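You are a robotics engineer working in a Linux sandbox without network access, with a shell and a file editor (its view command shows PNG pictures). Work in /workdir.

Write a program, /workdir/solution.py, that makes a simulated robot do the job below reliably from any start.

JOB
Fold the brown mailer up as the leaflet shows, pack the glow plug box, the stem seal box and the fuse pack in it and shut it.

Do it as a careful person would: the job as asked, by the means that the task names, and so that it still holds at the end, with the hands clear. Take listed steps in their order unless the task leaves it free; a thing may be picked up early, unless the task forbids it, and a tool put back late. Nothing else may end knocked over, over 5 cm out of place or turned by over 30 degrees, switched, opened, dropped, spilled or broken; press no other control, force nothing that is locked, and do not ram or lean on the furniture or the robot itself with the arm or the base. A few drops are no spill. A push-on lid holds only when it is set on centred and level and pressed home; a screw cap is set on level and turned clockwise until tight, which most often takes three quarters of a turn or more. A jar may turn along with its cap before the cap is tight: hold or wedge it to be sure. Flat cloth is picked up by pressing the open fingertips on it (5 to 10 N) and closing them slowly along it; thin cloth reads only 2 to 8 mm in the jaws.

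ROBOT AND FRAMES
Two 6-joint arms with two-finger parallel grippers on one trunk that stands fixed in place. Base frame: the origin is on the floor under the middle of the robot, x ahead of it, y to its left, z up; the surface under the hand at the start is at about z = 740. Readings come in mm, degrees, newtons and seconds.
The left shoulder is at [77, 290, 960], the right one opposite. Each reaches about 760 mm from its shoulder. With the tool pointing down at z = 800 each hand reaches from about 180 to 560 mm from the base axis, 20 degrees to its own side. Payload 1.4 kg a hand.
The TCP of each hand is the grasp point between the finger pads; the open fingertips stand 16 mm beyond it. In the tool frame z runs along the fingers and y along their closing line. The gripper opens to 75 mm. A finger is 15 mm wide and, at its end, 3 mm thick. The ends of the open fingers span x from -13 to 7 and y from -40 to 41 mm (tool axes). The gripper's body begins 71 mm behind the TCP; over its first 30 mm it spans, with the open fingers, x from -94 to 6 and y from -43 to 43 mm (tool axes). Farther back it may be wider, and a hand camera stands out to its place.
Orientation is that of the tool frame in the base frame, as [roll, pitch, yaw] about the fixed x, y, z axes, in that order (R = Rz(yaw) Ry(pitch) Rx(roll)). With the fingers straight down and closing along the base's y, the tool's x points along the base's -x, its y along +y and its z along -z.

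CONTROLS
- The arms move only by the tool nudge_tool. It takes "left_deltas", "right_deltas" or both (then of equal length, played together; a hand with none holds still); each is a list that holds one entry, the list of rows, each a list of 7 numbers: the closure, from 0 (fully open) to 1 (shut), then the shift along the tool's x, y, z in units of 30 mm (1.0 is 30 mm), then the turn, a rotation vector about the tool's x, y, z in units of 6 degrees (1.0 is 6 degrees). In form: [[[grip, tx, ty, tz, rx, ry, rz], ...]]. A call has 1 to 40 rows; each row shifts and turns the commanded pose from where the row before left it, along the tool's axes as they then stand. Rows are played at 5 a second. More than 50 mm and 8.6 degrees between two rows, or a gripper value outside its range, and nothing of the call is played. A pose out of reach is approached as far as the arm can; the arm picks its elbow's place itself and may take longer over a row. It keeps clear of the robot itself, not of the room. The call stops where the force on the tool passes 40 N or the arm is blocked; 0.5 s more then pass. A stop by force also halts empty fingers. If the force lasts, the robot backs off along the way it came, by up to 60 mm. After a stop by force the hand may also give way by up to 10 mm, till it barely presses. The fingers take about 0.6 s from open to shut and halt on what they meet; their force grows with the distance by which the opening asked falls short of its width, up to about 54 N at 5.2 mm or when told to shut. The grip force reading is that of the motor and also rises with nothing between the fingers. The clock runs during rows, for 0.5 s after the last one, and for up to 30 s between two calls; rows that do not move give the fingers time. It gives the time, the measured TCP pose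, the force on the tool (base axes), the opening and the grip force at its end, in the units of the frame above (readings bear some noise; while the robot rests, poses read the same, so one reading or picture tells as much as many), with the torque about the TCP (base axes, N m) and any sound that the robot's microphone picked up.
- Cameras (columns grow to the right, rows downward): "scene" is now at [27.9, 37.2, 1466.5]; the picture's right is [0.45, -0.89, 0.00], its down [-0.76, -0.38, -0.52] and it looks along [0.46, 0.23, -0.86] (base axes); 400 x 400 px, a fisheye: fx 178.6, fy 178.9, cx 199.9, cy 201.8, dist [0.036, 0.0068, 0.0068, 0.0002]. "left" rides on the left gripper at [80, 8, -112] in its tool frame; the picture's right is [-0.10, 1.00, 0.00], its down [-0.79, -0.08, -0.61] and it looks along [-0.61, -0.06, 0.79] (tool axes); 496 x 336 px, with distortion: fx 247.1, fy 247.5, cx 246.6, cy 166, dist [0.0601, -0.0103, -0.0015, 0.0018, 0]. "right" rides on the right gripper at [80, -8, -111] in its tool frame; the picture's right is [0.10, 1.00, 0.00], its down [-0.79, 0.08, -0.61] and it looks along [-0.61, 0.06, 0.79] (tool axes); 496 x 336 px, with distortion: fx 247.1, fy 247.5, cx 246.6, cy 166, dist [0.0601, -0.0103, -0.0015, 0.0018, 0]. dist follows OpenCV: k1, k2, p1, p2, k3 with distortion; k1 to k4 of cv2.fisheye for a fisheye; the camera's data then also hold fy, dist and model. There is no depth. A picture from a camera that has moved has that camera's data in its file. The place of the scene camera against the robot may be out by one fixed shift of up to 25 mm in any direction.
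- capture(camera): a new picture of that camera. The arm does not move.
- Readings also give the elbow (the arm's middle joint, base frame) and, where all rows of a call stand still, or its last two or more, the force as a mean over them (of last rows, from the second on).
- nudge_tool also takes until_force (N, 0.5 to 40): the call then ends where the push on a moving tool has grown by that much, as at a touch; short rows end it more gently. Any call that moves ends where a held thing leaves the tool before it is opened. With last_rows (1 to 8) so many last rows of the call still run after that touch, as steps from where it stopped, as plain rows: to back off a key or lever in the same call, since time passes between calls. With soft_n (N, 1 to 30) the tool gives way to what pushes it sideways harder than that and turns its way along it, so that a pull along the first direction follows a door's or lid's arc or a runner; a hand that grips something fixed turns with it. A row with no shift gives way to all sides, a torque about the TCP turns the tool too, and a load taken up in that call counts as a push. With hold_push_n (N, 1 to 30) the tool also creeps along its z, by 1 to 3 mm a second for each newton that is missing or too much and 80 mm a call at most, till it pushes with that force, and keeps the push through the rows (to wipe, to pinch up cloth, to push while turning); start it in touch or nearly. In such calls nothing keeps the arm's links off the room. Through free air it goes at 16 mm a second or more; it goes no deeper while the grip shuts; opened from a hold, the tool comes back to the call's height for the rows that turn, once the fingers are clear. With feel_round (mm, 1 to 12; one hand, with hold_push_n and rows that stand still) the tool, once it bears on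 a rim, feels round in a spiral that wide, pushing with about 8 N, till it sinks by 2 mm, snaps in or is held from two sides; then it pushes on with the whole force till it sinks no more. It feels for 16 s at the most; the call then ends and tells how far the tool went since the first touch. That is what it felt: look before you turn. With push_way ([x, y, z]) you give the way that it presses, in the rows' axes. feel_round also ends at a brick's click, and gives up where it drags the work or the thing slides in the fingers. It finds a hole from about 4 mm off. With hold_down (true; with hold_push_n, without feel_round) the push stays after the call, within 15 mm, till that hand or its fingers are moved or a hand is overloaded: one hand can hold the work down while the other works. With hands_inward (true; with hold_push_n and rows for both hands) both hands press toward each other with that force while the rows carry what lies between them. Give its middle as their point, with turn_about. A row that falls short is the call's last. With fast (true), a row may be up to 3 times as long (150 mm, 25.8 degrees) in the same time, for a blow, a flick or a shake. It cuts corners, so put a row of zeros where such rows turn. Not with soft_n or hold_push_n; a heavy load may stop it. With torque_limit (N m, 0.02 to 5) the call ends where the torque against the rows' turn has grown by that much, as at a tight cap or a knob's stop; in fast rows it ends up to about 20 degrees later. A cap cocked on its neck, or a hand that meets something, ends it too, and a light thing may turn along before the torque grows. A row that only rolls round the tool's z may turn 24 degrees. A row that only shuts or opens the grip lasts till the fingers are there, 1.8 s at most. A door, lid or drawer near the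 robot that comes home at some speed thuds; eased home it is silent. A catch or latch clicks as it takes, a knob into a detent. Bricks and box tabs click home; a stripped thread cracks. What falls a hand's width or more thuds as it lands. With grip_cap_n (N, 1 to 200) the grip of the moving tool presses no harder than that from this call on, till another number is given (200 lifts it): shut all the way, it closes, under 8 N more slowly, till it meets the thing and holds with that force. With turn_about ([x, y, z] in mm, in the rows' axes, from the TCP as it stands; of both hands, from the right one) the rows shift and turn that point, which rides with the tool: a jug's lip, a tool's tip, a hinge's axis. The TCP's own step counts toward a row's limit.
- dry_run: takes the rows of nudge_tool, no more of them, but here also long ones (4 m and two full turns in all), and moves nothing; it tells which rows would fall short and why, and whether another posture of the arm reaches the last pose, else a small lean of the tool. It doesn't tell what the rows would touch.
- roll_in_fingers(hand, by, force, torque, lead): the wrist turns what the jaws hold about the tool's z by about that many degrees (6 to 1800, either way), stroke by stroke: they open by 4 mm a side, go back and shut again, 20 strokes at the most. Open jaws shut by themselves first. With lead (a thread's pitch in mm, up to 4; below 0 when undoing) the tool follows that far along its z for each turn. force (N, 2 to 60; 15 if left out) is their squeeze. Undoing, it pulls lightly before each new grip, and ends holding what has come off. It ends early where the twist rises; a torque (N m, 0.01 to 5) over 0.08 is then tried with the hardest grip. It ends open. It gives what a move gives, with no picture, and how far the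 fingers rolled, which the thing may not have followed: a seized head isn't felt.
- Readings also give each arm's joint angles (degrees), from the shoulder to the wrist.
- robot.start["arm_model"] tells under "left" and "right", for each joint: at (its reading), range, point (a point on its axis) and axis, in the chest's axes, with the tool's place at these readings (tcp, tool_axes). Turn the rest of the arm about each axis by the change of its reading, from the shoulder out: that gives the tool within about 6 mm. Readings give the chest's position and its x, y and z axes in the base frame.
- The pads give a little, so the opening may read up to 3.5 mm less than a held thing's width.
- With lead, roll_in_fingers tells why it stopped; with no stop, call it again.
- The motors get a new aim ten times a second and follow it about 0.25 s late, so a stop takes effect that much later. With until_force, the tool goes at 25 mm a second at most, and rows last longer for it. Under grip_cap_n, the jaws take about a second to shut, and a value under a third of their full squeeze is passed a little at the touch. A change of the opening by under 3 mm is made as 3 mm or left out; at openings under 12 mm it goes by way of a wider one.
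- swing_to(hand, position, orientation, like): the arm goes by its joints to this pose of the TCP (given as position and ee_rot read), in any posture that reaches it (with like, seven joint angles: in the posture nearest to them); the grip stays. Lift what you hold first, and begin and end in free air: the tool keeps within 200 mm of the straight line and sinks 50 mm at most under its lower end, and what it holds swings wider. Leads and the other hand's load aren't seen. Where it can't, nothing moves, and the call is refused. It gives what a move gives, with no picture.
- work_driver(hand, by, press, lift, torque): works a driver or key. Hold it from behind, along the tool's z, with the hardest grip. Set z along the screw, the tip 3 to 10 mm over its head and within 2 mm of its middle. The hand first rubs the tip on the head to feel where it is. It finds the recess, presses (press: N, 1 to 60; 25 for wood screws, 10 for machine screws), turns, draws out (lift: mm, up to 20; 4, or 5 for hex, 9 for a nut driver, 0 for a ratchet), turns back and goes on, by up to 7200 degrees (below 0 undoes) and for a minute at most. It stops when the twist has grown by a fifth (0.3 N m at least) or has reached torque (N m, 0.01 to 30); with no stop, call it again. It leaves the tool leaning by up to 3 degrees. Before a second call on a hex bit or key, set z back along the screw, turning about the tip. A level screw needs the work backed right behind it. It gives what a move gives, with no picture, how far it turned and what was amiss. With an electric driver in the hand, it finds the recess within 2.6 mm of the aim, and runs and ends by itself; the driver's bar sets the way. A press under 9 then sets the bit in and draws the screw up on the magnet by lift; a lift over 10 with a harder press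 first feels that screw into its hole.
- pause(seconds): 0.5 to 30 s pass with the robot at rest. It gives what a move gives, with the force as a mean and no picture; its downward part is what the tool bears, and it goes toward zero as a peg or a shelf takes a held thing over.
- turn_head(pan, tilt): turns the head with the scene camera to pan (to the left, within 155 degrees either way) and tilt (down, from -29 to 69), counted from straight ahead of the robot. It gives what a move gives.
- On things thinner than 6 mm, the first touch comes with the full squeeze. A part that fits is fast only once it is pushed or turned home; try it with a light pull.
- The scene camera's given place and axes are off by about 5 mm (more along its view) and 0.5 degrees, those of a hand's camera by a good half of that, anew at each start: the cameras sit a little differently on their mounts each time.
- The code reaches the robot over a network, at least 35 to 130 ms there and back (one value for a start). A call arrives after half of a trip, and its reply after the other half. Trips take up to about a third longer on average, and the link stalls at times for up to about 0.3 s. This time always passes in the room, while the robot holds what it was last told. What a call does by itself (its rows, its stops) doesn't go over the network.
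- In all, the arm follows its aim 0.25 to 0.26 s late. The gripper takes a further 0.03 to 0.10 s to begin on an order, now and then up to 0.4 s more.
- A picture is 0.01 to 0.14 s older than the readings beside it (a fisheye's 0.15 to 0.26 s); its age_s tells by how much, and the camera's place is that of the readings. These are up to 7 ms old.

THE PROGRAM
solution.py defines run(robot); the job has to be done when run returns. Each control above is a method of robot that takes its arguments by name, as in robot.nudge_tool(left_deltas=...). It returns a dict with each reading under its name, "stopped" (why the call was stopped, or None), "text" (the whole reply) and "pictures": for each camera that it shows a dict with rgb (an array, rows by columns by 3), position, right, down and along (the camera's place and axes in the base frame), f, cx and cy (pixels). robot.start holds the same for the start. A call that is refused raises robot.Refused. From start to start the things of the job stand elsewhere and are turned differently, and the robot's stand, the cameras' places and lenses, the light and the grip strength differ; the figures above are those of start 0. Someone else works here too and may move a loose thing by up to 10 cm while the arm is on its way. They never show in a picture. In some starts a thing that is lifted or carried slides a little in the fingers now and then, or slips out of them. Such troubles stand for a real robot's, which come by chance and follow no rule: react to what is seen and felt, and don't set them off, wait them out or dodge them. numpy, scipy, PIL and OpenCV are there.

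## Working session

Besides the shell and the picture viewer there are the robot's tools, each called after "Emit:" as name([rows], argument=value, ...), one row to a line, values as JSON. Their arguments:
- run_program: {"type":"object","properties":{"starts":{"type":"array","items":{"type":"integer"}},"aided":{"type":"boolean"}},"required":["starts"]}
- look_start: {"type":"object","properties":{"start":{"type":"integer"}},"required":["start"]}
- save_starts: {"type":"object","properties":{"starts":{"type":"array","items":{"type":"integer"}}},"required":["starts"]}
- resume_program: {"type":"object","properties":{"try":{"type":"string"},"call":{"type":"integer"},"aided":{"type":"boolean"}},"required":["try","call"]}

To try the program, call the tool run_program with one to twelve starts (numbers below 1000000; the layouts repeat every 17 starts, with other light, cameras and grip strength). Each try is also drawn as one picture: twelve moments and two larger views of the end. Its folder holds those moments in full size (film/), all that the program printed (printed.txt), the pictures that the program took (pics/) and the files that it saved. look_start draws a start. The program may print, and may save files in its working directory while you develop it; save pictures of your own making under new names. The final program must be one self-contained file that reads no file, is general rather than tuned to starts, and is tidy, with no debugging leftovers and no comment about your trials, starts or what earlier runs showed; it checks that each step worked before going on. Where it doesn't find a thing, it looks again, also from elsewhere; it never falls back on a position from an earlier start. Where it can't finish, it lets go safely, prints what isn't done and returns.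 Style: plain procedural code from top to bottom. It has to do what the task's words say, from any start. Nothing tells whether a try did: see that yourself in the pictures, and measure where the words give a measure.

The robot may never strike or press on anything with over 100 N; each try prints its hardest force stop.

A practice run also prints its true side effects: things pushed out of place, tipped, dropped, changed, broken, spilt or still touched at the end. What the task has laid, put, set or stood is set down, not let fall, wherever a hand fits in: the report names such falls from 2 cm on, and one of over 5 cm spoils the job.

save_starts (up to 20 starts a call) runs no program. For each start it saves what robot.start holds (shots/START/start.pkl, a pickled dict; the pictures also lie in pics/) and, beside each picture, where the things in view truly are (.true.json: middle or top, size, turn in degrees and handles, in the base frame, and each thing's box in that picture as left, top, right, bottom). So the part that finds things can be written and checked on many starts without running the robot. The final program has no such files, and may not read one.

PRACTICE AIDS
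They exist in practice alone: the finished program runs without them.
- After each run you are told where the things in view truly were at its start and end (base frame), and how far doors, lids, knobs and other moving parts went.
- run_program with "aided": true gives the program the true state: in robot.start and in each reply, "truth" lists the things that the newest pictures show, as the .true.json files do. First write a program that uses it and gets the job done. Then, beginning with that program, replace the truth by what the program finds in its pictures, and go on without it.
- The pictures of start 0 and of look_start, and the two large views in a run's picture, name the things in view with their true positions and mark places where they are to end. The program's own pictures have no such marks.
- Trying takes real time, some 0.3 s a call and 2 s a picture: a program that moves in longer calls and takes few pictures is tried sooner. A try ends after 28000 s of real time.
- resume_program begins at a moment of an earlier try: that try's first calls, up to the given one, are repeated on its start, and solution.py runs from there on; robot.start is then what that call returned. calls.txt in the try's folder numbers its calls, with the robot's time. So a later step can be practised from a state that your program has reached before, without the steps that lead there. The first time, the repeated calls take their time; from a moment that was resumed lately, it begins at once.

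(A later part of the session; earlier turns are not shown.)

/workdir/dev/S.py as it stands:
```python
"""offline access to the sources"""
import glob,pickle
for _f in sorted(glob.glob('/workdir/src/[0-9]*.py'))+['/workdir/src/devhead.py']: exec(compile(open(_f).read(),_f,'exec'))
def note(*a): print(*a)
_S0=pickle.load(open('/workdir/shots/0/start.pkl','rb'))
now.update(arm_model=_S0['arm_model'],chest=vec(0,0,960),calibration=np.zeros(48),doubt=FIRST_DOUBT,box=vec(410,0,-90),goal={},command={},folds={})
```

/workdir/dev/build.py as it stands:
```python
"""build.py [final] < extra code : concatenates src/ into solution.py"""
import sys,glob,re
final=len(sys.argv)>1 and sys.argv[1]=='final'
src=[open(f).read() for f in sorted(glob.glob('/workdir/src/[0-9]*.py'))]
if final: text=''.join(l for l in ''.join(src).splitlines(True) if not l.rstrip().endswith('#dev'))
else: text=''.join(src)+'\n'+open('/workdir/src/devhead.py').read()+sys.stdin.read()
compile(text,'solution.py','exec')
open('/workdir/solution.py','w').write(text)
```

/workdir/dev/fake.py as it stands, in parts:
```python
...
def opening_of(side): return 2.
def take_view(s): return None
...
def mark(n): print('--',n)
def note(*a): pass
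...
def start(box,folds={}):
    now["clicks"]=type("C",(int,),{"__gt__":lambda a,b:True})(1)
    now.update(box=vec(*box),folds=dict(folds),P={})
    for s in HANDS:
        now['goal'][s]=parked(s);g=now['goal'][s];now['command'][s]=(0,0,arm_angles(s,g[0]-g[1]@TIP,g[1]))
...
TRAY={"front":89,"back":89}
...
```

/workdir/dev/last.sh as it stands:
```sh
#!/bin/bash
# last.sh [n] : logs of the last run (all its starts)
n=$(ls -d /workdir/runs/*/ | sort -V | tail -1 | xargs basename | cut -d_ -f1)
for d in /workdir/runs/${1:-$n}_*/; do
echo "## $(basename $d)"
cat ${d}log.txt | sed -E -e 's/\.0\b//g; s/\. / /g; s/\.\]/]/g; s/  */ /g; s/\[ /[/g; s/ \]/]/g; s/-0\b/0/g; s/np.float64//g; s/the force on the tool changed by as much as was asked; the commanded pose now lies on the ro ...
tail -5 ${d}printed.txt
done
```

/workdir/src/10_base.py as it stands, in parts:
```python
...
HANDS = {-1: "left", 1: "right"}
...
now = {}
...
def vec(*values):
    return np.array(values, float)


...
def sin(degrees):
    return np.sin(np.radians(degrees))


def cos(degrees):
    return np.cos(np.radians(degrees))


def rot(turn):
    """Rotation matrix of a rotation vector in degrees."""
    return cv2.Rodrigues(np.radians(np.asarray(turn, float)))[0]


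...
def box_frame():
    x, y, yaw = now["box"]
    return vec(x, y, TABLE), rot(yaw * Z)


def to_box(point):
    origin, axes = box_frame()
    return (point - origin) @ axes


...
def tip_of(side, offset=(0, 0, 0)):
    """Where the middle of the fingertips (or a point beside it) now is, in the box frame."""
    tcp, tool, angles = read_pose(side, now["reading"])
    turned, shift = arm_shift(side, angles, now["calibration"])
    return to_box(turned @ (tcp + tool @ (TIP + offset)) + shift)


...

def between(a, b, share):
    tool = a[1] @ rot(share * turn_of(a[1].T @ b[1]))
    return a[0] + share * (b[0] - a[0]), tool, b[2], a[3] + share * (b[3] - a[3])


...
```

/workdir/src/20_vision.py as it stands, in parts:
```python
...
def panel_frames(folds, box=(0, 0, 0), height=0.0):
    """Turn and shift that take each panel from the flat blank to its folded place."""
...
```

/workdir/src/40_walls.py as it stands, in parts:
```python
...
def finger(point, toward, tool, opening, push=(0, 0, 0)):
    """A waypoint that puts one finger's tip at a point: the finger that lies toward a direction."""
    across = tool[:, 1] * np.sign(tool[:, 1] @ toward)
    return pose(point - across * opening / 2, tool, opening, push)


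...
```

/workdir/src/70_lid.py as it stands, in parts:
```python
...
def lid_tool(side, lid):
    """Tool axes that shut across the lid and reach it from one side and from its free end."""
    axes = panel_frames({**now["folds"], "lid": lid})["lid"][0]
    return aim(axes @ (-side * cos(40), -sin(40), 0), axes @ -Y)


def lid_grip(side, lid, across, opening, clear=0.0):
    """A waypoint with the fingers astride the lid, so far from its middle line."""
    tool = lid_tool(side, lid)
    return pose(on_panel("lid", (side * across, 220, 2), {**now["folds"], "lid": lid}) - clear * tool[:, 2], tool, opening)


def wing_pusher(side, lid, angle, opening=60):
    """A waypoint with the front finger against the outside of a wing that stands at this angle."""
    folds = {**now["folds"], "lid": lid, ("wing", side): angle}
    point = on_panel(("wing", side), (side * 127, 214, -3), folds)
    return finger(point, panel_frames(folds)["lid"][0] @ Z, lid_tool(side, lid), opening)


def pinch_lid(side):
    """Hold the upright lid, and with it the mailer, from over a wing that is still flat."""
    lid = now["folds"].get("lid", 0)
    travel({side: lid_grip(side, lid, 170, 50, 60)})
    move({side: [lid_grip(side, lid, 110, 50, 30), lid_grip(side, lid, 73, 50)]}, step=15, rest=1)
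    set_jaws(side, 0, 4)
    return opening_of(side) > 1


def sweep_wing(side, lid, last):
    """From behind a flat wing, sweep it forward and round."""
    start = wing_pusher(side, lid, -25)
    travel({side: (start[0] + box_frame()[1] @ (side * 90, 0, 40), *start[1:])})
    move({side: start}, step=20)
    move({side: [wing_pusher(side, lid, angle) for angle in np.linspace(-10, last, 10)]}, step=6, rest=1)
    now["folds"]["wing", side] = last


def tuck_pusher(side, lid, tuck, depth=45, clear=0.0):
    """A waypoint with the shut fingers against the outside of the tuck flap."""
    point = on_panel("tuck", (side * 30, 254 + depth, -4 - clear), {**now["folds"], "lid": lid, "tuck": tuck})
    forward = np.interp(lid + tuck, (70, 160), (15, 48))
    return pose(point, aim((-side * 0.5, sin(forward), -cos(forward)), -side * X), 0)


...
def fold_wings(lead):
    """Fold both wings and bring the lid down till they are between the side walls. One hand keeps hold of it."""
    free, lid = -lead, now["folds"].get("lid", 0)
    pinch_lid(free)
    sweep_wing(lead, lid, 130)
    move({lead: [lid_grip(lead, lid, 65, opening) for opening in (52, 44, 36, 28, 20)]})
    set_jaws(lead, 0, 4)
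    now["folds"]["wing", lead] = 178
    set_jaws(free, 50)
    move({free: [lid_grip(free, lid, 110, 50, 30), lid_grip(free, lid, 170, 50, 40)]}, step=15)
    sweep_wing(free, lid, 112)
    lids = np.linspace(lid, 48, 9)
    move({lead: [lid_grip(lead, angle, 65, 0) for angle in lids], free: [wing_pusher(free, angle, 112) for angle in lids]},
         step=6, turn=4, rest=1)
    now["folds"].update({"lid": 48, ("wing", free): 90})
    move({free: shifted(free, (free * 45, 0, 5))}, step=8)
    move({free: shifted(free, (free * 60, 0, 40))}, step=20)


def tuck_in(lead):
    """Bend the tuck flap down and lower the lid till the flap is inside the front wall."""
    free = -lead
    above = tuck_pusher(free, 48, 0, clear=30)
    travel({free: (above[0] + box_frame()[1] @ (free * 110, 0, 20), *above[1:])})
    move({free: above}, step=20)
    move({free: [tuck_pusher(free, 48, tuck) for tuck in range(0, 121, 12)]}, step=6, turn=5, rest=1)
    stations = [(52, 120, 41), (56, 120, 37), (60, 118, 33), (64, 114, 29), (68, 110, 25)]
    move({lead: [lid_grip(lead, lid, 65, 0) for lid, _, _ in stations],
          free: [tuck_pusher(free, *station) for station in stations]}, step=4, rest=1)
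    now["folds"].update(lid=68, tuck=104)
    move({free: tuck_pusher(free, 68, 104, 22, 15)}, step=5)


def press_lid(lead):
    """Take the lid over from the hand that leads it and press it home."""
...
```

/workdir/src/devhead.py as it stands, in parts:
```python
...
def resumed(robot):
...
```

```bash
cd /workdir && python3 - <<'E'
p='src/70_lid.py';s=open(p).read()
s=s.replace('''    return finger(point, panel_frames(folds)["lid"][0] @ Z, lid_tool(side, lid), opening)''','''    tool = rot(-side * np.interp(angle, (0, 100), (12, 0)) * Z) @ lid_tool(side, lid)
    return finger(point, panel_frames(folds)["lid"][0] @ Z, tool, opening)''')
s=s.replace('''def pinch_lid(side):''','''def pinch_lid(side, lid):''').replace('''    lid = now["folds"].get("lid", 0)
    travel''','''    travel''').replace('''    return opening_of(side) > 1

''','''    now["folds"]["lid"] = lid
    return opening_of(side) > 1

''').replace('''-lead, now["folds"].get("lid", 0)
    pinch_lid(free)''','''-lead, 7
    pinch_lid(free, lid)''').replace("wing_pusher(side, lid, -25)","wing_pusher(side, lid, -32)")
open(p,'w').write(s)
E
cd dev; python3 - <<'E' | grep " m"
from fake import *
start((412,2,-94),TRAY)
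fold_wings(-1);tuck_in(-1);press_lid(-1)
E
cd ..; python3 dev/build.py <<'E'
def run(robot):
    resumed(robot)
    global move
    mv=move
    def move(*a,**k):
        r=mv(*a,**k)
        return r
    move=mv
    fold_wings(-1);take_view(0);tuck_in(-1);take_view(0);take_view(1);press_lid(-1)
    take_view(0)
    mark("shut")
E
```

```text
pinch_lid:27  r m14j3
pinch_lid:28  r m9j5
set_jaws:271  r m9j5 lid:4fin+ wing+:0fin+
sweep_wing:37  l m14j3
sweep_wing:38  l m13j5 wing-:3fin+
sweep_wing:39  l m14j5 wing-:0fin+
set_jaws:271  r m9j5
fold_wings:65  r m12j5
sweep_wing:38  r m3j5 wing+:3fin-
sweep_wing:39  r m3j5 wing+:0fin-
fold_wings:68  l lid:0fin- tuck:5fin- wing-:0fin- r m11j5
tuck_in:83  l m8j3 lid:0fin- tuck:5fin- wing-:0fin- r tuck:2body
set_jaws:271  l m8j3 tuck:1fin+
press_lid:95  l m8j3 tuck:6fin+
withdraw:77  l m13j3
withdraw:77  r m13j3
```

Emit:
resume_program(try="054_start0", call=368, aided=true)

```text
start 0: the program ran to its end; ended at 871 s after 44 calls; force stops 0; side effects: none; picture: runs/055_start0/film.png
truly, at the start (base frame, mm): brown mailer middle [425.0, 25.0, 741.0], turned -102.0 degrees; glow plug box middle [462.0, 378.0, 748.0], turned -87.0 degrees; brown mailer inside top [428.0, 24.0, 743.0], turned -102.0 degrees; stem seal box middle [365.0, -343.0, 748.0], turned 170.0 degrees; fuse pack middle [514.0, -360.0, 748.0], turned 35.0 degrees; brown mailer right inner wall middle [380.0, -190.0, 741.0], turned to 0.0 degrees (shut 90.0, open 0.0); brown mailer right wall top middle [388.0, -151.0, 741.0], turned to 0.0 degrees (shut 90.0, open 0.0); brown mailer left front ear middle [356.0, 170.0, 741.0], turned to -0.0 degrees (shut 90.0, open 0.0); brown mailer front wall middle [329.0, 45.0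, 741.0], turned to 0.0 degrees (shut 90.0, open 0.0); brown mailer right outer wall middle [396.0, -112.0, 741.0], turned to 0.0 degrees (shut 90.0, open 0.0); brown mailer right front ear middle [304.0, -80.0, 741.0], turned to -0.0 degrees (shut 90.0, open 0.0); brown mailer left outer wall middle [453.0, 162.0, 741.0], turned to 0.0 degrees (shut 90.0, open 0.0); brown mailer right back ear middle [493.0, -120.0, 741.0], turned to 0.0 degrees (shut 90.0, open 0.0); brown mailer left wall top middle [461.0, 201.0, 741.0], turned to 0.0 degrees (shut 90.0, open 0.0); brown mailer left inner wall middle [469.0, 239.0, 741.0], turned to 0.0 degrees (shut 90.0, open 0.0); brown mailer left back ear middle [545.0, 130.0, 741.0], turned to 0.0 degrees (shut 90.0, open 0.0)
truly, at the end (base frame, mm): glow plug box middle [420.0, 2.0, 768.0], turned 92.0 degrees
truly, parts that move: brown mailer right inner wall turns from 90 (shut) to 0 (open) degrees: 0 at the start, 0 to 88.2 on the way, 88.2 at the end; brown mailer right wall top turns from 90 (shut) to 0 (open) degrees: 0 at the start, 0 to 0 on the way, 0 at the end; brown mailer left front ear turns from 90 (shut) to 0 (open) degrees: -0 at the start, -0 to -0 on the way, -0 at the end; brown mailer front wall turns from 90 (shut) to 0 (open) degrees: 0 at the start, 0 to 91 on the way, 90.9 at the end; brown mailer right outer wall turns from 90 (shut) to 0 (open) degrees: 0 at the start, 0 to 0 on the way, 0 at the end; brown mailer right front ear turns from 90 (shut) to 0 (open) degrees: -0 at the start, -0 to -0 on the way, -0 at the end; brown mailer left outer wall turns from 90 (shut) to 0 (open) degrees: 0 at the start, 0 to 89.6 on the way, 89.6 at the end; brown mailer right back ear turns from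 90 (shut) to 0 (open) degrees: 0 at the start, 0 to 0 on the way, 0 at the end
```

```bash
cd /workdir && dev/last.sh | cut -c1-250; grep pause runs/055*/calls.txt | tail -2
```

```text
## 055_start0
resumed 054_start0/marks.pkl 0.6
777 pinch_lid r[73 57 162] e[0 -2 2] F[0 1 -2] o50 box(414,2,-93) B=89 F=89 Li=88 Lw=-1 lid=-1 Ri=88 tuck=-1
779 pinch_lid r[72 57 161] e[-1 -2 1] F[-2 0 -2] o2 box(417,2,-93) lid=4
785 sweep_wing l[-125 107 158] e[1 -4 1] F[1 -5 1] o60 B=90 Lw=1
790 sweep_wing l[-75 57 155] e[-2 -3 1] F[1 5 -1] o60 box(419,1,-93) Lw=116 lid=3
792 fold_wings l[-67 56 157] e[-2 -3 -2] F[3 1 1] o20 box(422,1,-94) Lw=145
794 fold_wings l[-67 57 158] e[-2 -2 -2] F[1 4 0] o5 box(420,1,-93) B=91 F=90 Lw=172 Rw=1
796 fold_wings r[73 58 161] e[0 -1 2] F[-1 1 -1] o50 box(421,-1,-91) lid=2
799 fold_wings r[202 60 184] e[1 2 -2] F[0 0 0] o50 
802 sweep_wing r[126 109 160] e[0 -2 2] F[-1 0 -2] o60 Rw=5
808 sweep_wing r[86 56 150] e[3 0 -3] F[-2 4 -1] o60 Rw=108
812 fold_wings l[-66 5 135] e[-1 0 0] F[3 0 -4] o5 r[84 5 125] e[1 -1 -3] F[-1 0 -2] o60 box(422,0,-90) lid=40 Rw=111
814 fold_wings r[129 10 132] e[1 4 -1] F[1 0 3] o60 Rw=88
815 fold_wings r[190 12 171] e[1 6 -1] F[0 0 2] o60 
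823 tuck_in r[31 -29 214] e[1 -3 -1] F[-3 2 1] o0 lid=41
829 tuck_in r[28 -35 119] e[-2 1 2] F[1 2 -3] o0 box(427,0,-89) lid=44 tuck=105
832 tuck_in l[-67 -8 112] e[-2 4 2] F[0 0 -3] o5 r[30 -53 96] e[0 -3 -5] F[0 2 -2] o0 box(431,1,-88) lid=62 tuck=83
833 tuck_in r[28 -65 107] e[-2 2 0] F[2 -2 2] o0 box(431,2,-87) tuck=62
837 press_lid r[15 -16 124] e[0 5 3] F[-1 0 -3] o0 Lo=90 tuck=55
=== MARK tucked t 838 box(431,2,-87) B=91 F=90 Lo=90 lid=62 tuck=55
840 press_lid l[-67 -9 110] e[-2 3 0] F[2 0 -2] o20 
843 press_lid l[-142 -22 117] e[-1 2 1] F[0 -1 4] o20 box(431,2,-88)
852 press_lid r[14 -27 88] e[-1 5 4] F[-1 -1 -3] o0 lid=83
861 press_lid r[14 -28 79] e[-1 4 5] F[-4 3 -11] o0 F=91 lid=87 tuck=43
863 press_lid r[14 -28 112] e[-1 4 -2] F[1 -1 2] o0 lid=71
=== MARK shut t 870.8 box(431,2,-88)
394 838.0 s pause
412 870.8 s pause
```

```bash
cd /workdir && python3 - <<'E'
import re,glob
p='src/10_base.py';s=open(p).read()
s=s.replace('''def between(a, b, share):''','''def beside(waypoint, by):
    """A waypoint shifted along the box's axes."""
    return waypoint[0] + box_frame()[1] @ vec(*by), *waypoint[1:]


def lag_of(side):
    """How far the fingertips have stayed behind their last waypoint, along the box's axes."""
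    return to_box(now["goal"][side][0]) - tip_of(side)


def between(a, b, share):''')
open(p,'w').write(s)
for p in glob.glob('src/[3-9]*.py'):
    s=open(p).read()
    s=re.sub(r'\((\w+)\[0\] \+ box_frame\(\)\[1\] @ (\([^()]*\)), \*\w+\[1:\]\)',r'beside(\1, \2)',s)
    open(p,'w').write(s)
p='src/70_lid.py';s=open(p).read()
s=s.replace("-side * cos(40), -sin(40), 0","-side * cos(34), -sin(34), 0").replace("side * across, 220, 2","side * across, 214, 2").replace("lid_grip(side, lid, 73, 50)","lid_grip(side, lid, 76, 50)").replace(", 65, ",", 63, ")
s=s.replace('''    free, lid = -lead, 7
''','''    free, lid = -lead, 7
    now["folds"]["back"] = 90
''').replace("(12, 0)) * Z","(9, 0)) * Z")
a=s.index('    move({free: [tuck_pusher(free, 48, tuck)');b=s.index('    now["folds"].update(lid=68')
s=s[:a]+'''    move({free: [tuck_pusher(free, 48, tuck) for tuck in range(0, 127, 14)]}, step=6, turn=5, rest=1)
    lags = {side: 1.3 * lag_of(side) * Y for side in HANDS}
    note(lags)  #dev
    stations = [(48, 126, 45), (52, 126, 41), (56, 126, 37), (60, 124, 33), (64, 120, 29), (68, 114, 25)]
    for station in stations:  #dev
        move({lead: beside(lid_grip(lead, station[0], 63, 0), lags[lead]), free: beside(tuck_pusher(free, *station), lags[free])}, step=4, rest=1)  #dev
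'''+s[b:]
open(p,'w').write(s)
E
cd dev; python3 - <<'E' | grep -E " m|top|inner|front"
from fake import *
start((412,2,-94),TRAY)
fold_wings(-1);tuck_in(-1);press_lid(-1)
E
cd ..; python3 dev/build.py <<'E'
def run(robot):
    resumed(robot)
    fold_wings(-1);take_view(0);mark("wings");tuck_in(-1);take_view(0);take_view(1);press_lid(-1)
    take_view(0)
    mark("shut")
E
```

```text
pinch_lid:27  r m14j3
pinch_lid:28  r m9j5 wing+:4body
set_jaws:281  r m9j5 wing+:0fin+
sweep_wing:37  l m13j3
set_jaws:281  r m9j5 wing+:4body
fold_wings:66  r m12j5
sweep_wing:38  r m6j5 wing+:5fin-
sweep_wing:39  r m7j5 wing+:1fin-
fold_wings:69  l lid:0fin- wing-:0fin- r m11j5
tuck_in:87  l m8j3
set_jaws:281  l m8j3
press_lid:98  l m9j3
withdraw:77  l m13j3
withdraw:77  r m13j3
```

Emit:
resume_program(try="054_start0", call=368, aided=true)

```text
start 0: the program ran to its end; ended at 873 s after 47 calls; force stops 0; side effects: none; picture: runs/056_start0/film.png
truly, at the start (base frame, mm): brown mailer middle [425.0, 25.0, 741.0], turned -102.0 degrees; glow plug box middle [462.0, 378.0, 748.0], turned -87.0 degrees; brown mailer inside top [428.0, 24.0, 743.0], turned -102.0 degrees; stem seal box middle [365.0, -343.0, 748.0], turned 170.0 degrees; fuse pack middle [514.0, -360.0, 748.0], turned 35.0 degrees; brown mailer right inner wall middle [380.0, -190.0, 741.0], turned to 0.0 degrees (shut 90.0, open 0.0); brown mailer right wall top middle [388.0, -151.0, 741.0], turned to 0.0 degrees (shut 90.0, open 0.0); brown mailer left front ear middle [356.0, 170.0, 741.0], turned to -0.0 degrees (shut 90.0, open 0.0); brown mailer front wall middle [329.0, 45.0, 741.0], turned to 0.0 degrees (shut 90.0, open 0.0); brown mailer right outer wall middle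 [396.0, -112.0, 741.0], turned to 0.0 degrees (shut 90.0, open 0.0); brown mailer right front ear middle [304.0, -80.0, 741.0], turned to -0.0 degrees (shut 90.0, open 0.0); brown mailer left outer wall middle [453.0, 162.0, 741.0], turned to 0.0 degrees (shut 90.0, open 0.0); brown mailer right back ear middle [493.0, -120.0, 741.0], turned to 0.0 degrees (shut 90.0, open 0.0); brown mailer left wall top middle [461.0, 201.0, 741.0], turned to 0.0 degrees (shut 90.0, open 0.0); brown mailer left inner wall middle [469.0, 239.0, 741.0], turned to 0.0 degrees (shut 90.0, open 0.0); brown mailer left back ear middle [545.0, 130.0, 741.0], turned to 0.0 degrees (shut 90.0, open 0.0)
truly, at the end (base frame, mm): 
truly, parts that move: brown mailer right inner wall turns from 90 (shut) to 0 (open) degrees: 0 at the start, 0 to 88.2 on the way, 88.2 at the end; brown mailer right wall top turns from 90 (shut) to 0 (open) degrees: 0 at the start, 0 to 91.3 on the way, 91.2 at the end; brown mailer left front ear turns from 90 (shut) to 0 (open) degrees: -0 at the start, -0 to -0 on the way, -0 at the end; brown mailer front wall turns from 90 (shut) to 0 (open) degrees: 0 at the start, 0 to 91.1 on the way, 90.9 at the end; brown mailer right outer wall turns from 90 (shut) to 0 (open) degrees: 0 at the start, 0 to 0 on the way, 0 at the end; brown mailer right front ear turns from 90 (shut) to 0 (open) degrees: -0 at the start, -0 to -0 on the way, -0 at the end; brown mailer left outer wall turns from 90 (shut) to 0 (open) degrees: 0 at the start, 0 to 89.6 on the way, 89.6 at the end; brown mailer right back ear turns from 90 (shut) to 0 (open) degrees: 0 at the start, 0 to 0 on the way, 0 at the end
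```

```bash
cd /workdir && dev/last.sh | cut -c1-250; grep pause runs/056*/calls.txt | tail -3
```

```text
## 056_start0
resumed 054_start0/marks.pkl 0.6
777 pinch_lid r[76 51 156] e[0 0 3] F[0 0 -2] o50 box(414,2,-93) B=89 F=89 Li=88 Lw=-1 Lt=92 lid=-1 Ri=88 Rt=91 tuck=-1
779 pinch_lid r[76 52 156] e[0 0 3] F[-2 2 -4] o2 box(416,1,-93) B=90 lid=6
785 sweep_wing l[-124 100 160] e[0 -4 0] F[2 -4 0] o60 Lw=0
790 sweep_wing l[-75 49 155] e[-2 -3 1] F[1 5 -2] o60 box(418,2,-93) B=91 Lw=116 lid=5
792 fold_wings l[-64 49 154] e[-1 -2 1] F[2 -2 2] o20 box(420,2,-94) Lw=148
795 fold_wings l[-64 51 154] e[-1 -1 1] F[2 -1 -1] o5 box(418,1,-93) F=90 Lw=172 Rw=1
796 fold_wings r[76 52 155] e[0 0 2] F[-1 -1 -1] o50 box(419,0,-92)
799 fold_wings r[204 53 173] e[1 4 -2] F[3 3 0] o50 box(419,0,-91)
802 sweep_wing r[124 101 161] e[0 -3 2] F[0 2 -1] o60 Rw=4
807 sweep_wing r[84 48 152] e[1 0 -1] F[-2 4 -1] o60 Rw=108
812 fold_wings l[-64 1 131] e[-1 -1 3] F[3 1 -4] o5 r[84 -1 124] e[1 0 -1] F[-2 -1 -2] o60 box(420,0,-90) lid=44
813 fold_wings r[129 4 128] e[1 4 -2] F[1 0 3] o60 Rw=88
815 fold_wings r[189 3 167] e[1 3 -3] F[1 0 3] o60 
=== MARK wings t 816.1 box(420,1,-90) F=90 Li=88 lid=44 tuck=-1
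824 tuck_in r[32 -40 210] e[2 -3 -1] F[-2 3 1] o0 
829 tuck_in r[30 -38 112] e[0 0 1] F[-2 4 -4] o0 box(428,2,-89) lid=48 tuck=105
{-1: array([0 , -2.4, 0]), 1: array([0 , 0.2, 0])}
830 tuck_in l[-65 3 126] e[-2 4 -1] F[0 -3 -1] o5 r[30 -37 111] e[0 0 1] F[-3 3 -3] o0 tuck=106
832 tuck_in l[-65 1 123] e[-2 5 0] F[-1 -2 -2] o5 r[30 -40 107] e[0 0 -1] F[1 1 -3] o0 box(429,3,-88) lid=51 tuck=103
833 tuck_in l[-66 -1 120] e[-3 6 1] F[0 -2 -3] o5 r[30 -43 102] e[0 -2 -2] F[0 2 -3] o0 box(430,3,-88) lid=54 tuck=98
834 tuck_in l[-66 -4 116] e[-3 6 2] F[0 -1 -4] o5 r[30 -48 97] e[0 -3 -4] F[0 1 -3] o0 box(431,4,-88) lid=58 tuck=93
835 tuck_in l[-66 -6 111] e[-3 6 3] F[1 -2 -4] o5 r[30 -52 93] e[0 -3 -5] F[0 2 -2] o0 box(431,4,-87) lid=61 tuck=87
836 tuck_in l[-66 -8 106] e[-3 6 2] F[0 -2 -3] o5 r[31 -56 90] e[1 -2 -4] F[0 1 -2] o0 box(432,5,-87) lid=66 tuck=79
838 tuck_in r[28 -71 100] e[-2 2 0] F[2 -1 2] o0 box(431,5,-87) tuck=58
842 press_lid r[15 -22 119] e[0 5 3] F[0 0 -2] o0 Lo=90
=== MARK tucked t 842.7 box(431,5,-87) B=91 F=90 Lo=90 lid=66 tuck=58
844 press_lid l[-65 -12 104] e[-2 3 0] F[1 0 2] o20 
848 press_lid l[-142 -21 108] e[-1 2 0] F[-2 -1 3] o20 
857 press_lid r[15 -31 82] e[0 5 3] F[-2 -1 -7] o0 lid=86 tuck=51
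863 press_lid r[15 -31 80] e[0 5 5] F[-3 2 -10] o0 F=91 lid=87 tuck=45
865 press_lid r[15 -31 113] e[0 5 -1] F[1 -3 2] o0 lid=71
=== MARK shut t 872.8 box(431,4,-87)
386 816.1 s pause
400 842.7 s pause
415 872.8 s pause
```

```bash
cd /workdir && wc -l src/*.py && cat src/10_base.py
```

```text
  293 src/10_base.py
  315 src/20_vision.py
   76 src/25_cartons.py
   82 src/30_steps.py
   52 src/35_carry.py
  123 src/40_walls.py
  199 src/50_sides.py
   25 src/60_pack.py
  106 src/70_lid.py
   48 src/devhead.py
 1319 total
"""Fold a roll-end mailer, pack three small cartons into it and shut it.

Lengths are in mm, angles in degrees, forces in newtons. The box frame has its origin on the
table under the middle of the mailer's bottom, X to the right, Y toward the lid and Z up.
A side is +1 (right) or -1 (left); it names a hand as well as a half of the mailer.
"""
import re

import cv2
import numpy as np
from scipy.spatial import cKDTree

TABLE = 740.0
HANDS = {-1: "left", 1: "right"}
X, Y, Z = np.eye(3)
TIP = 16.0 * Z
JOINTS = [0, 1, 3, 4, 5, 6]
STIFFNESS = np.array([380.0, 400.0, 400.0, 15.0, 14.0, 10.0])
SAG = np.array([0.0, 0.3, 0.3, 1.6, 0.3, 0.0])
EASY_POSTURE = np.array([10.0, 20.0, 90.0, 50.0, 90.0, 0.0])

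# What is known so far: readings, commands, the calibration, the mailer's place and its folds.
now = {}


class GiveUp(Exception):
    """A step cannot be finished."""


# ---------------------------------------------------------------- geometry

def vec(*values):
    return np.array(values, float)


def unit(v):
    return np.asarray(v, float) / np.linalg.norm(v)


def sin(degrees):
    return np.sin(np.radians(degrees))


def cos(degrees):
    return np.cos(np.radians(degrees))


def rot(turn):
    """Rotation matrix of a rotation vector in degrees."""
    return cv2.Rodrigues(np.radians(np.asarray(turn, float)))[0]


def turn_of(matrix):
    """Rotation vector of a rotation matrix, in degrees."""
    return np.degrees(cv2.Rodrigues(np.ascontiguousarray(matrix))[0].ravel())


def aim(pointing, slant):
    """Tool axes from where the fingers point and where their slanted side faces."""
    z = unit(pointing)
    y = unit(np.cross(slant, z))
    return np.column_stack([np.cross(y, z), y, z])


def box_frame():
    x, y, yaw = now["box"]
    return vec(x, y, TABLE), rot(yaw * Z)


def to_box(point):
    origin, axes = box_frame()
    return (point - origin) @ axes


# ---------------------------------------------------------------- the arms

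def arm_chain(side, angles):
    """TCP, tool axes, joint axes and joint points of an arm at these joint angles."""
    model = now["arm_model"][HANDS[side]]
    turned, shift, axes, points = np.eye(3), now["chest"], [], []
    for angle, j in zip(angles, JOINTS):
        axis, point = unit(model["axis"][j]), vec(*model["point"][j])
        axes.append(turned @ axis)
        points.append(turned @ point + shift)
        step = rot(axis * (angle - model["at"][j]))
        shift, turned = turned @ (point - step @ point) + shift, turned @ step
    tool = turned @ np.array(model["tool_axes"]).T
    return turned @ model["tcp"] + shift, tool, np.array(axes), np.array(points)


def arm_angles(side, place, tool, angles=EASY_POSTURE):
    """Joint angles that bring the TCP to a pose."""
    for _ in range(60):
        tcp, axes_now, axes, points = arm_chain(side, angles)
        miss = np.r_[place - tcp, 200 * np.radians(turn_of(tool @ axes_now.T))]
        if np.linalg.norm(miss) < 0.5:
            break
        slope = np.vstack([np.cross(axes, tcp - points).T, 200 * axes.T])
        step = np.linalg.solve(slope.T @ slope + 25 * np.eye(6), slope.T @ miss)
        angles = angles + np.degrees(step) * min(1, 0.4 / np.abs(step).max())
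    return angles


def arm_errors(side, calibration):
    """An arm's share of the calibration: joint offsets, joint gains, camera mount, shoulder shift."""
    return np.split(calibration[:21] if side < 0 else calibration[21:42], [6, 12, 18])


def arm_shift(side, angles, calibration):
    """The rigid motion (turn, shift) from where the hand is read to where it truly is."""
    offsets, gains, _, shift = arm_errors(side, calibration)
    tcp, tool, axes, points = arm_chain(side, angles)
    lever = np.cross(axes, points - tcp - tool @ vec(-20, 0, -110))[:, 2] / 300
    errors = offsets + gains * (angles - EASY_POSTURE) / 60 + SAG * lever
    turned = np.eye(3)
    for axis, point, error in zip(axes, points, errors):
        step = rot(axis * error)
        shift, turned = turned @ (point - step @ point) + shift, turned @ step
    return turned, shift


def read_pose(side, reading):
    """TCP, tool axes and joint angles as a reading gives them."""
    hand = HANDS[side]
    roll, pitch, yaw = reading[hand + "_ee_rot"]
    tool = rot(yaw * Z) @ rot(pitch * Y) @ rot(roll * X)
    return vec(*reading[hand + "_position"]), tool, vec(*reading[hand + "_joint angles"])[JOINTS]


def tip_of(side, offset=(0, 0, 0)):
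    """Where the middle of the fingertips (or a point beside it) now is, in the box frame."""
    tcp, tool, angles = read_pose(side, now["reading"])
    turned, shift = arm_shift(side, angles, now["calibration"])
    return to_box(turned @ (tcp + tool @ (TIP + offset)) + shift)


def opening_of(side):
    return now["reading"][HANDS[side] + "_opening"]


def command_for(side, tip, tool, push, angles):
    """The command that truly brings the fingertips to a pose and lets them push with a force."""
    wanted = tip - tool @ TIP
    place, axes_read = wanted, tool
    for _ in range(2):
        angles = arm_angles(side, place, axes_read, angles)
        turned, shift = arm_shift(side, angles, now["calibration"])
        place, axes_read = (wanted - shift) @ turned, turned.T @ tool
    _, _, axes, points = arm_chain(side, angles)
    give = np.cross(axes, tip - points) @ push / 1000 / STIFFNESS
    return place + give @ np.cross(axes, place - points), rot(np.degrees(give @ axes)) @ axes_read, angles


def take_stock(side):
    """Go on from where a hand is, as at the start or after a call that ended early."""
    tcp, tool, angles = read_pose(side, now["reading"])
    turned, shift = arm_shift(side, angles, now["calibration"])
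    opening = now["goal"][side][2] if side in now["goal"] else opening_of(side)
    now["command"][side] = tcp, tool, angles
    now["goal"][side] = turned @ (tcp + tool @ TIP) + shift, turned @ tool, opening, np.zeros(3)


def pose(tip, tool, opening, push=(0, 0, 0)):
    """A waypoint from fingertip place, tool axes, opening and push, all in the box frame."""
    origin, axes = box_frame()
    return origin + axes @ vec(*tip), axes @ tool, opening, axes @ vec(*push)


def shifted(side, by, opening=None):
    """The hand's last waypoint, shifted along the box's axes and without a push."""
    tip, tool, last_opening, _ = now["goal"][side]
    return tip + box_frame()[1] @ vec(*by), tool, last_opening if opening is None else opening, np.zeros(3)


def beside(waypoint, by):
    """A waypoint shifted along the box's axes."""
    return waypoint[0] + box_frame()[1] @ vec(*by), *waypoint[1:]


def lag_of(side):
    """How far the fingertips have stayed behind their last waypoint, along the box's axes."""
    return to_box(now["goal"][side][0]) - tip_of(side)


def between(a, b, share):
    tool = a[1] @ rot(share * turn_of(a[1].T @ b[1]))
    return a[0] + share * (b[0] - a[0]), tool, b[2], a[3] + share * (b[3] - a[3])


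def fine_steps(paths, step, turn):
    """Cut the hands' ways through their waypoints into short steps, as many for each hand."""
    paths = {side: [now["goal"][side]] + (path if isinstance(path, list) else [path])
             for side, path in paths.items()}
    goals = {side: [] for side in paths}
    for leg in range(1, max(map(len, paths.values()))):
        ends = {side: (path[min(leg, len(path)) - 1], path[min(leg, len(path) - 1)]) for side, path in paths.items()}
        count = max(max(np.linalg.norm(b[0] - a[0]) / step, np.linalg.norm(turn_of(a[1].T @ b[1])) / turn,
                        np.linalg.norm(b[3] - a[3]) / 6, 1) for a, b in ends.values())
        count = int(np.ceil(count - 1e-6))
        for side, (a, b) in ends.items():
            goals[side] += [between(a, b, (i + 1) / count) for i in range(count)]
    return goals


def rows_for(goals):
    """Each hand's rows for these steps, and for each row the number of its step."""
    rows, steps = {side: [] for side in goals}, []
    for number, batch in enumerate(zip(*goals.values())):
        starts = {side: now["command"][side] for side in goals}
        for side, goal in zip(goals, batch):
            now["goal"][side] = goal
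            now["command"][side] = command_for(side, goal[0], goal[1], goal[3], starts[side][2])
        spans = {side: (now["command"][side][0] - start[0], turn_of(start[1].T @ now["command"][side][1]))
                 for side, start in starts.items()}
        parts = int(max(max(np.linalg.norm(s) / 48, np.linalg.norm(t) / 8.4) for s, t in spans.values())) + 1
        steps += [number] * parts
        for side, (shift, turning) in spans.items():
            grip = float(np.clip(1 - now["goal"][side][2] / 75, 0, 1))
            for part in range(parts):
                axes = starts[side][1] @ rot(turning * part / parts)
                rows[side].append([grip, *(shift @ axes / parts / 30).tolist(), *(turning / parts / 6).tolist()])
    return rows, steps


def move(paths, step=30.0, turn=7.0, rest=0, **options):
    """Play waypoints for one hand or both, in step with each other. Tells whether all was played."""
    goals = fine_steps(paths, step, turn)
    rows, steps = rows_for(goals)
    steps += steps[-1:] * rest
    for own in rows.values():
        own += [[own[-1][0]] + [0.0] * 6] * rest
    for first in range(0, len(steps), 40):
        deltas = {HANDS[side] + "_deltas": [own[first:first + 40]] for side, own in rows.items()}
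        reading = now["reading"] = now["robot"].nudge_tool(**deltas, **options)
        now["clicks"] += reading["text"].count("click")
        if not reading["stopped"] and "short by" not in reading["text"]:
            continue
        report(paths, True)  #dev
        idle = {side: now["goal"][side] for side in HANDS if side not in paths}
        for side in HANDS if reading["stopped"] else paths:
            take_stock(side)
        let_slip = re.search(r"in row (\d+).*left the tool", reading["text"])
        if let_slip:
            reached = steps[first + int(let_slip[1]) - 1]
            return move({**idle, **{side: own[reached:] for side, own in goals.items()}}, step, turn, rest, **options)
        assert not DEV.get("strict", 1)  #dev
        if any(goal[3].any() for goal in idle.values()):
            move(idle)
        return False
    report(paths)  #dev
    return True


def travel(goals):
    """Take hands through free air by turning all joints evenly, which keeps the joints off their ends."""
    paths = {}
    for side, (tip, tool, opening, push) in goals.items():
        stations = np.linspace(now["command"][side][2], arm_angles(side, tip - tool @ TIP, tool), 6)[1:-1]
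        poses = [arm_chain(side, angles)[:2] for angles in stations]
        paths[side] = [(tcp + axes @ TIP, axes, opening, push) for tcp, axes in poses] + [goals[side]]
    return move(paths, step=45, rest=1)


def push_of(side):
    """The force with which a hand pushes, in the box frame."""
    return -vec(*now["reading"][HANDS[side] + "_contact_force"]) @ box_frame()[1]


def bear_down(side, force, depth=25.0):
    """Lower a hand till it presses down with a force. Tells whether it came to press within a depth."""
    while force + push_of(side)[2] > 2:
        drop = min((force + push_of(side)[2]) / 4, 3)
        depth -= drop
        if depth < 0:
            return False
        move({side: shifted(side, -drop * Z)}, rest=1)
    return True


def set_jaws(side, opening, rest=3, **options):
    move({side: (*now["goal"][side][:2], opening, now["goal"][side][3])}, rest=rest, **options)


def joint_room(side, waypoint):
    """How many degrees all joints keep from their ends at a waypoint; below zero if it is out of reach."""
    tcp = waypoint[0] - waypoint[1] @ TIP
    angles = arm_angles(side, tcp, waypoint[1])
    low, high = np.array(now["arm_model"][HANDS[side]]["range"])[JOINTS].T
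    return min(np.min(angles - low), np.min(high - angles)) - 50 * (np.linalg.norm(arm_chain(side, angles)[0] - tcp) > 2)


def wait(seconds):
    now["reading"] = now["robot"].pause(seconds=seconds)
```

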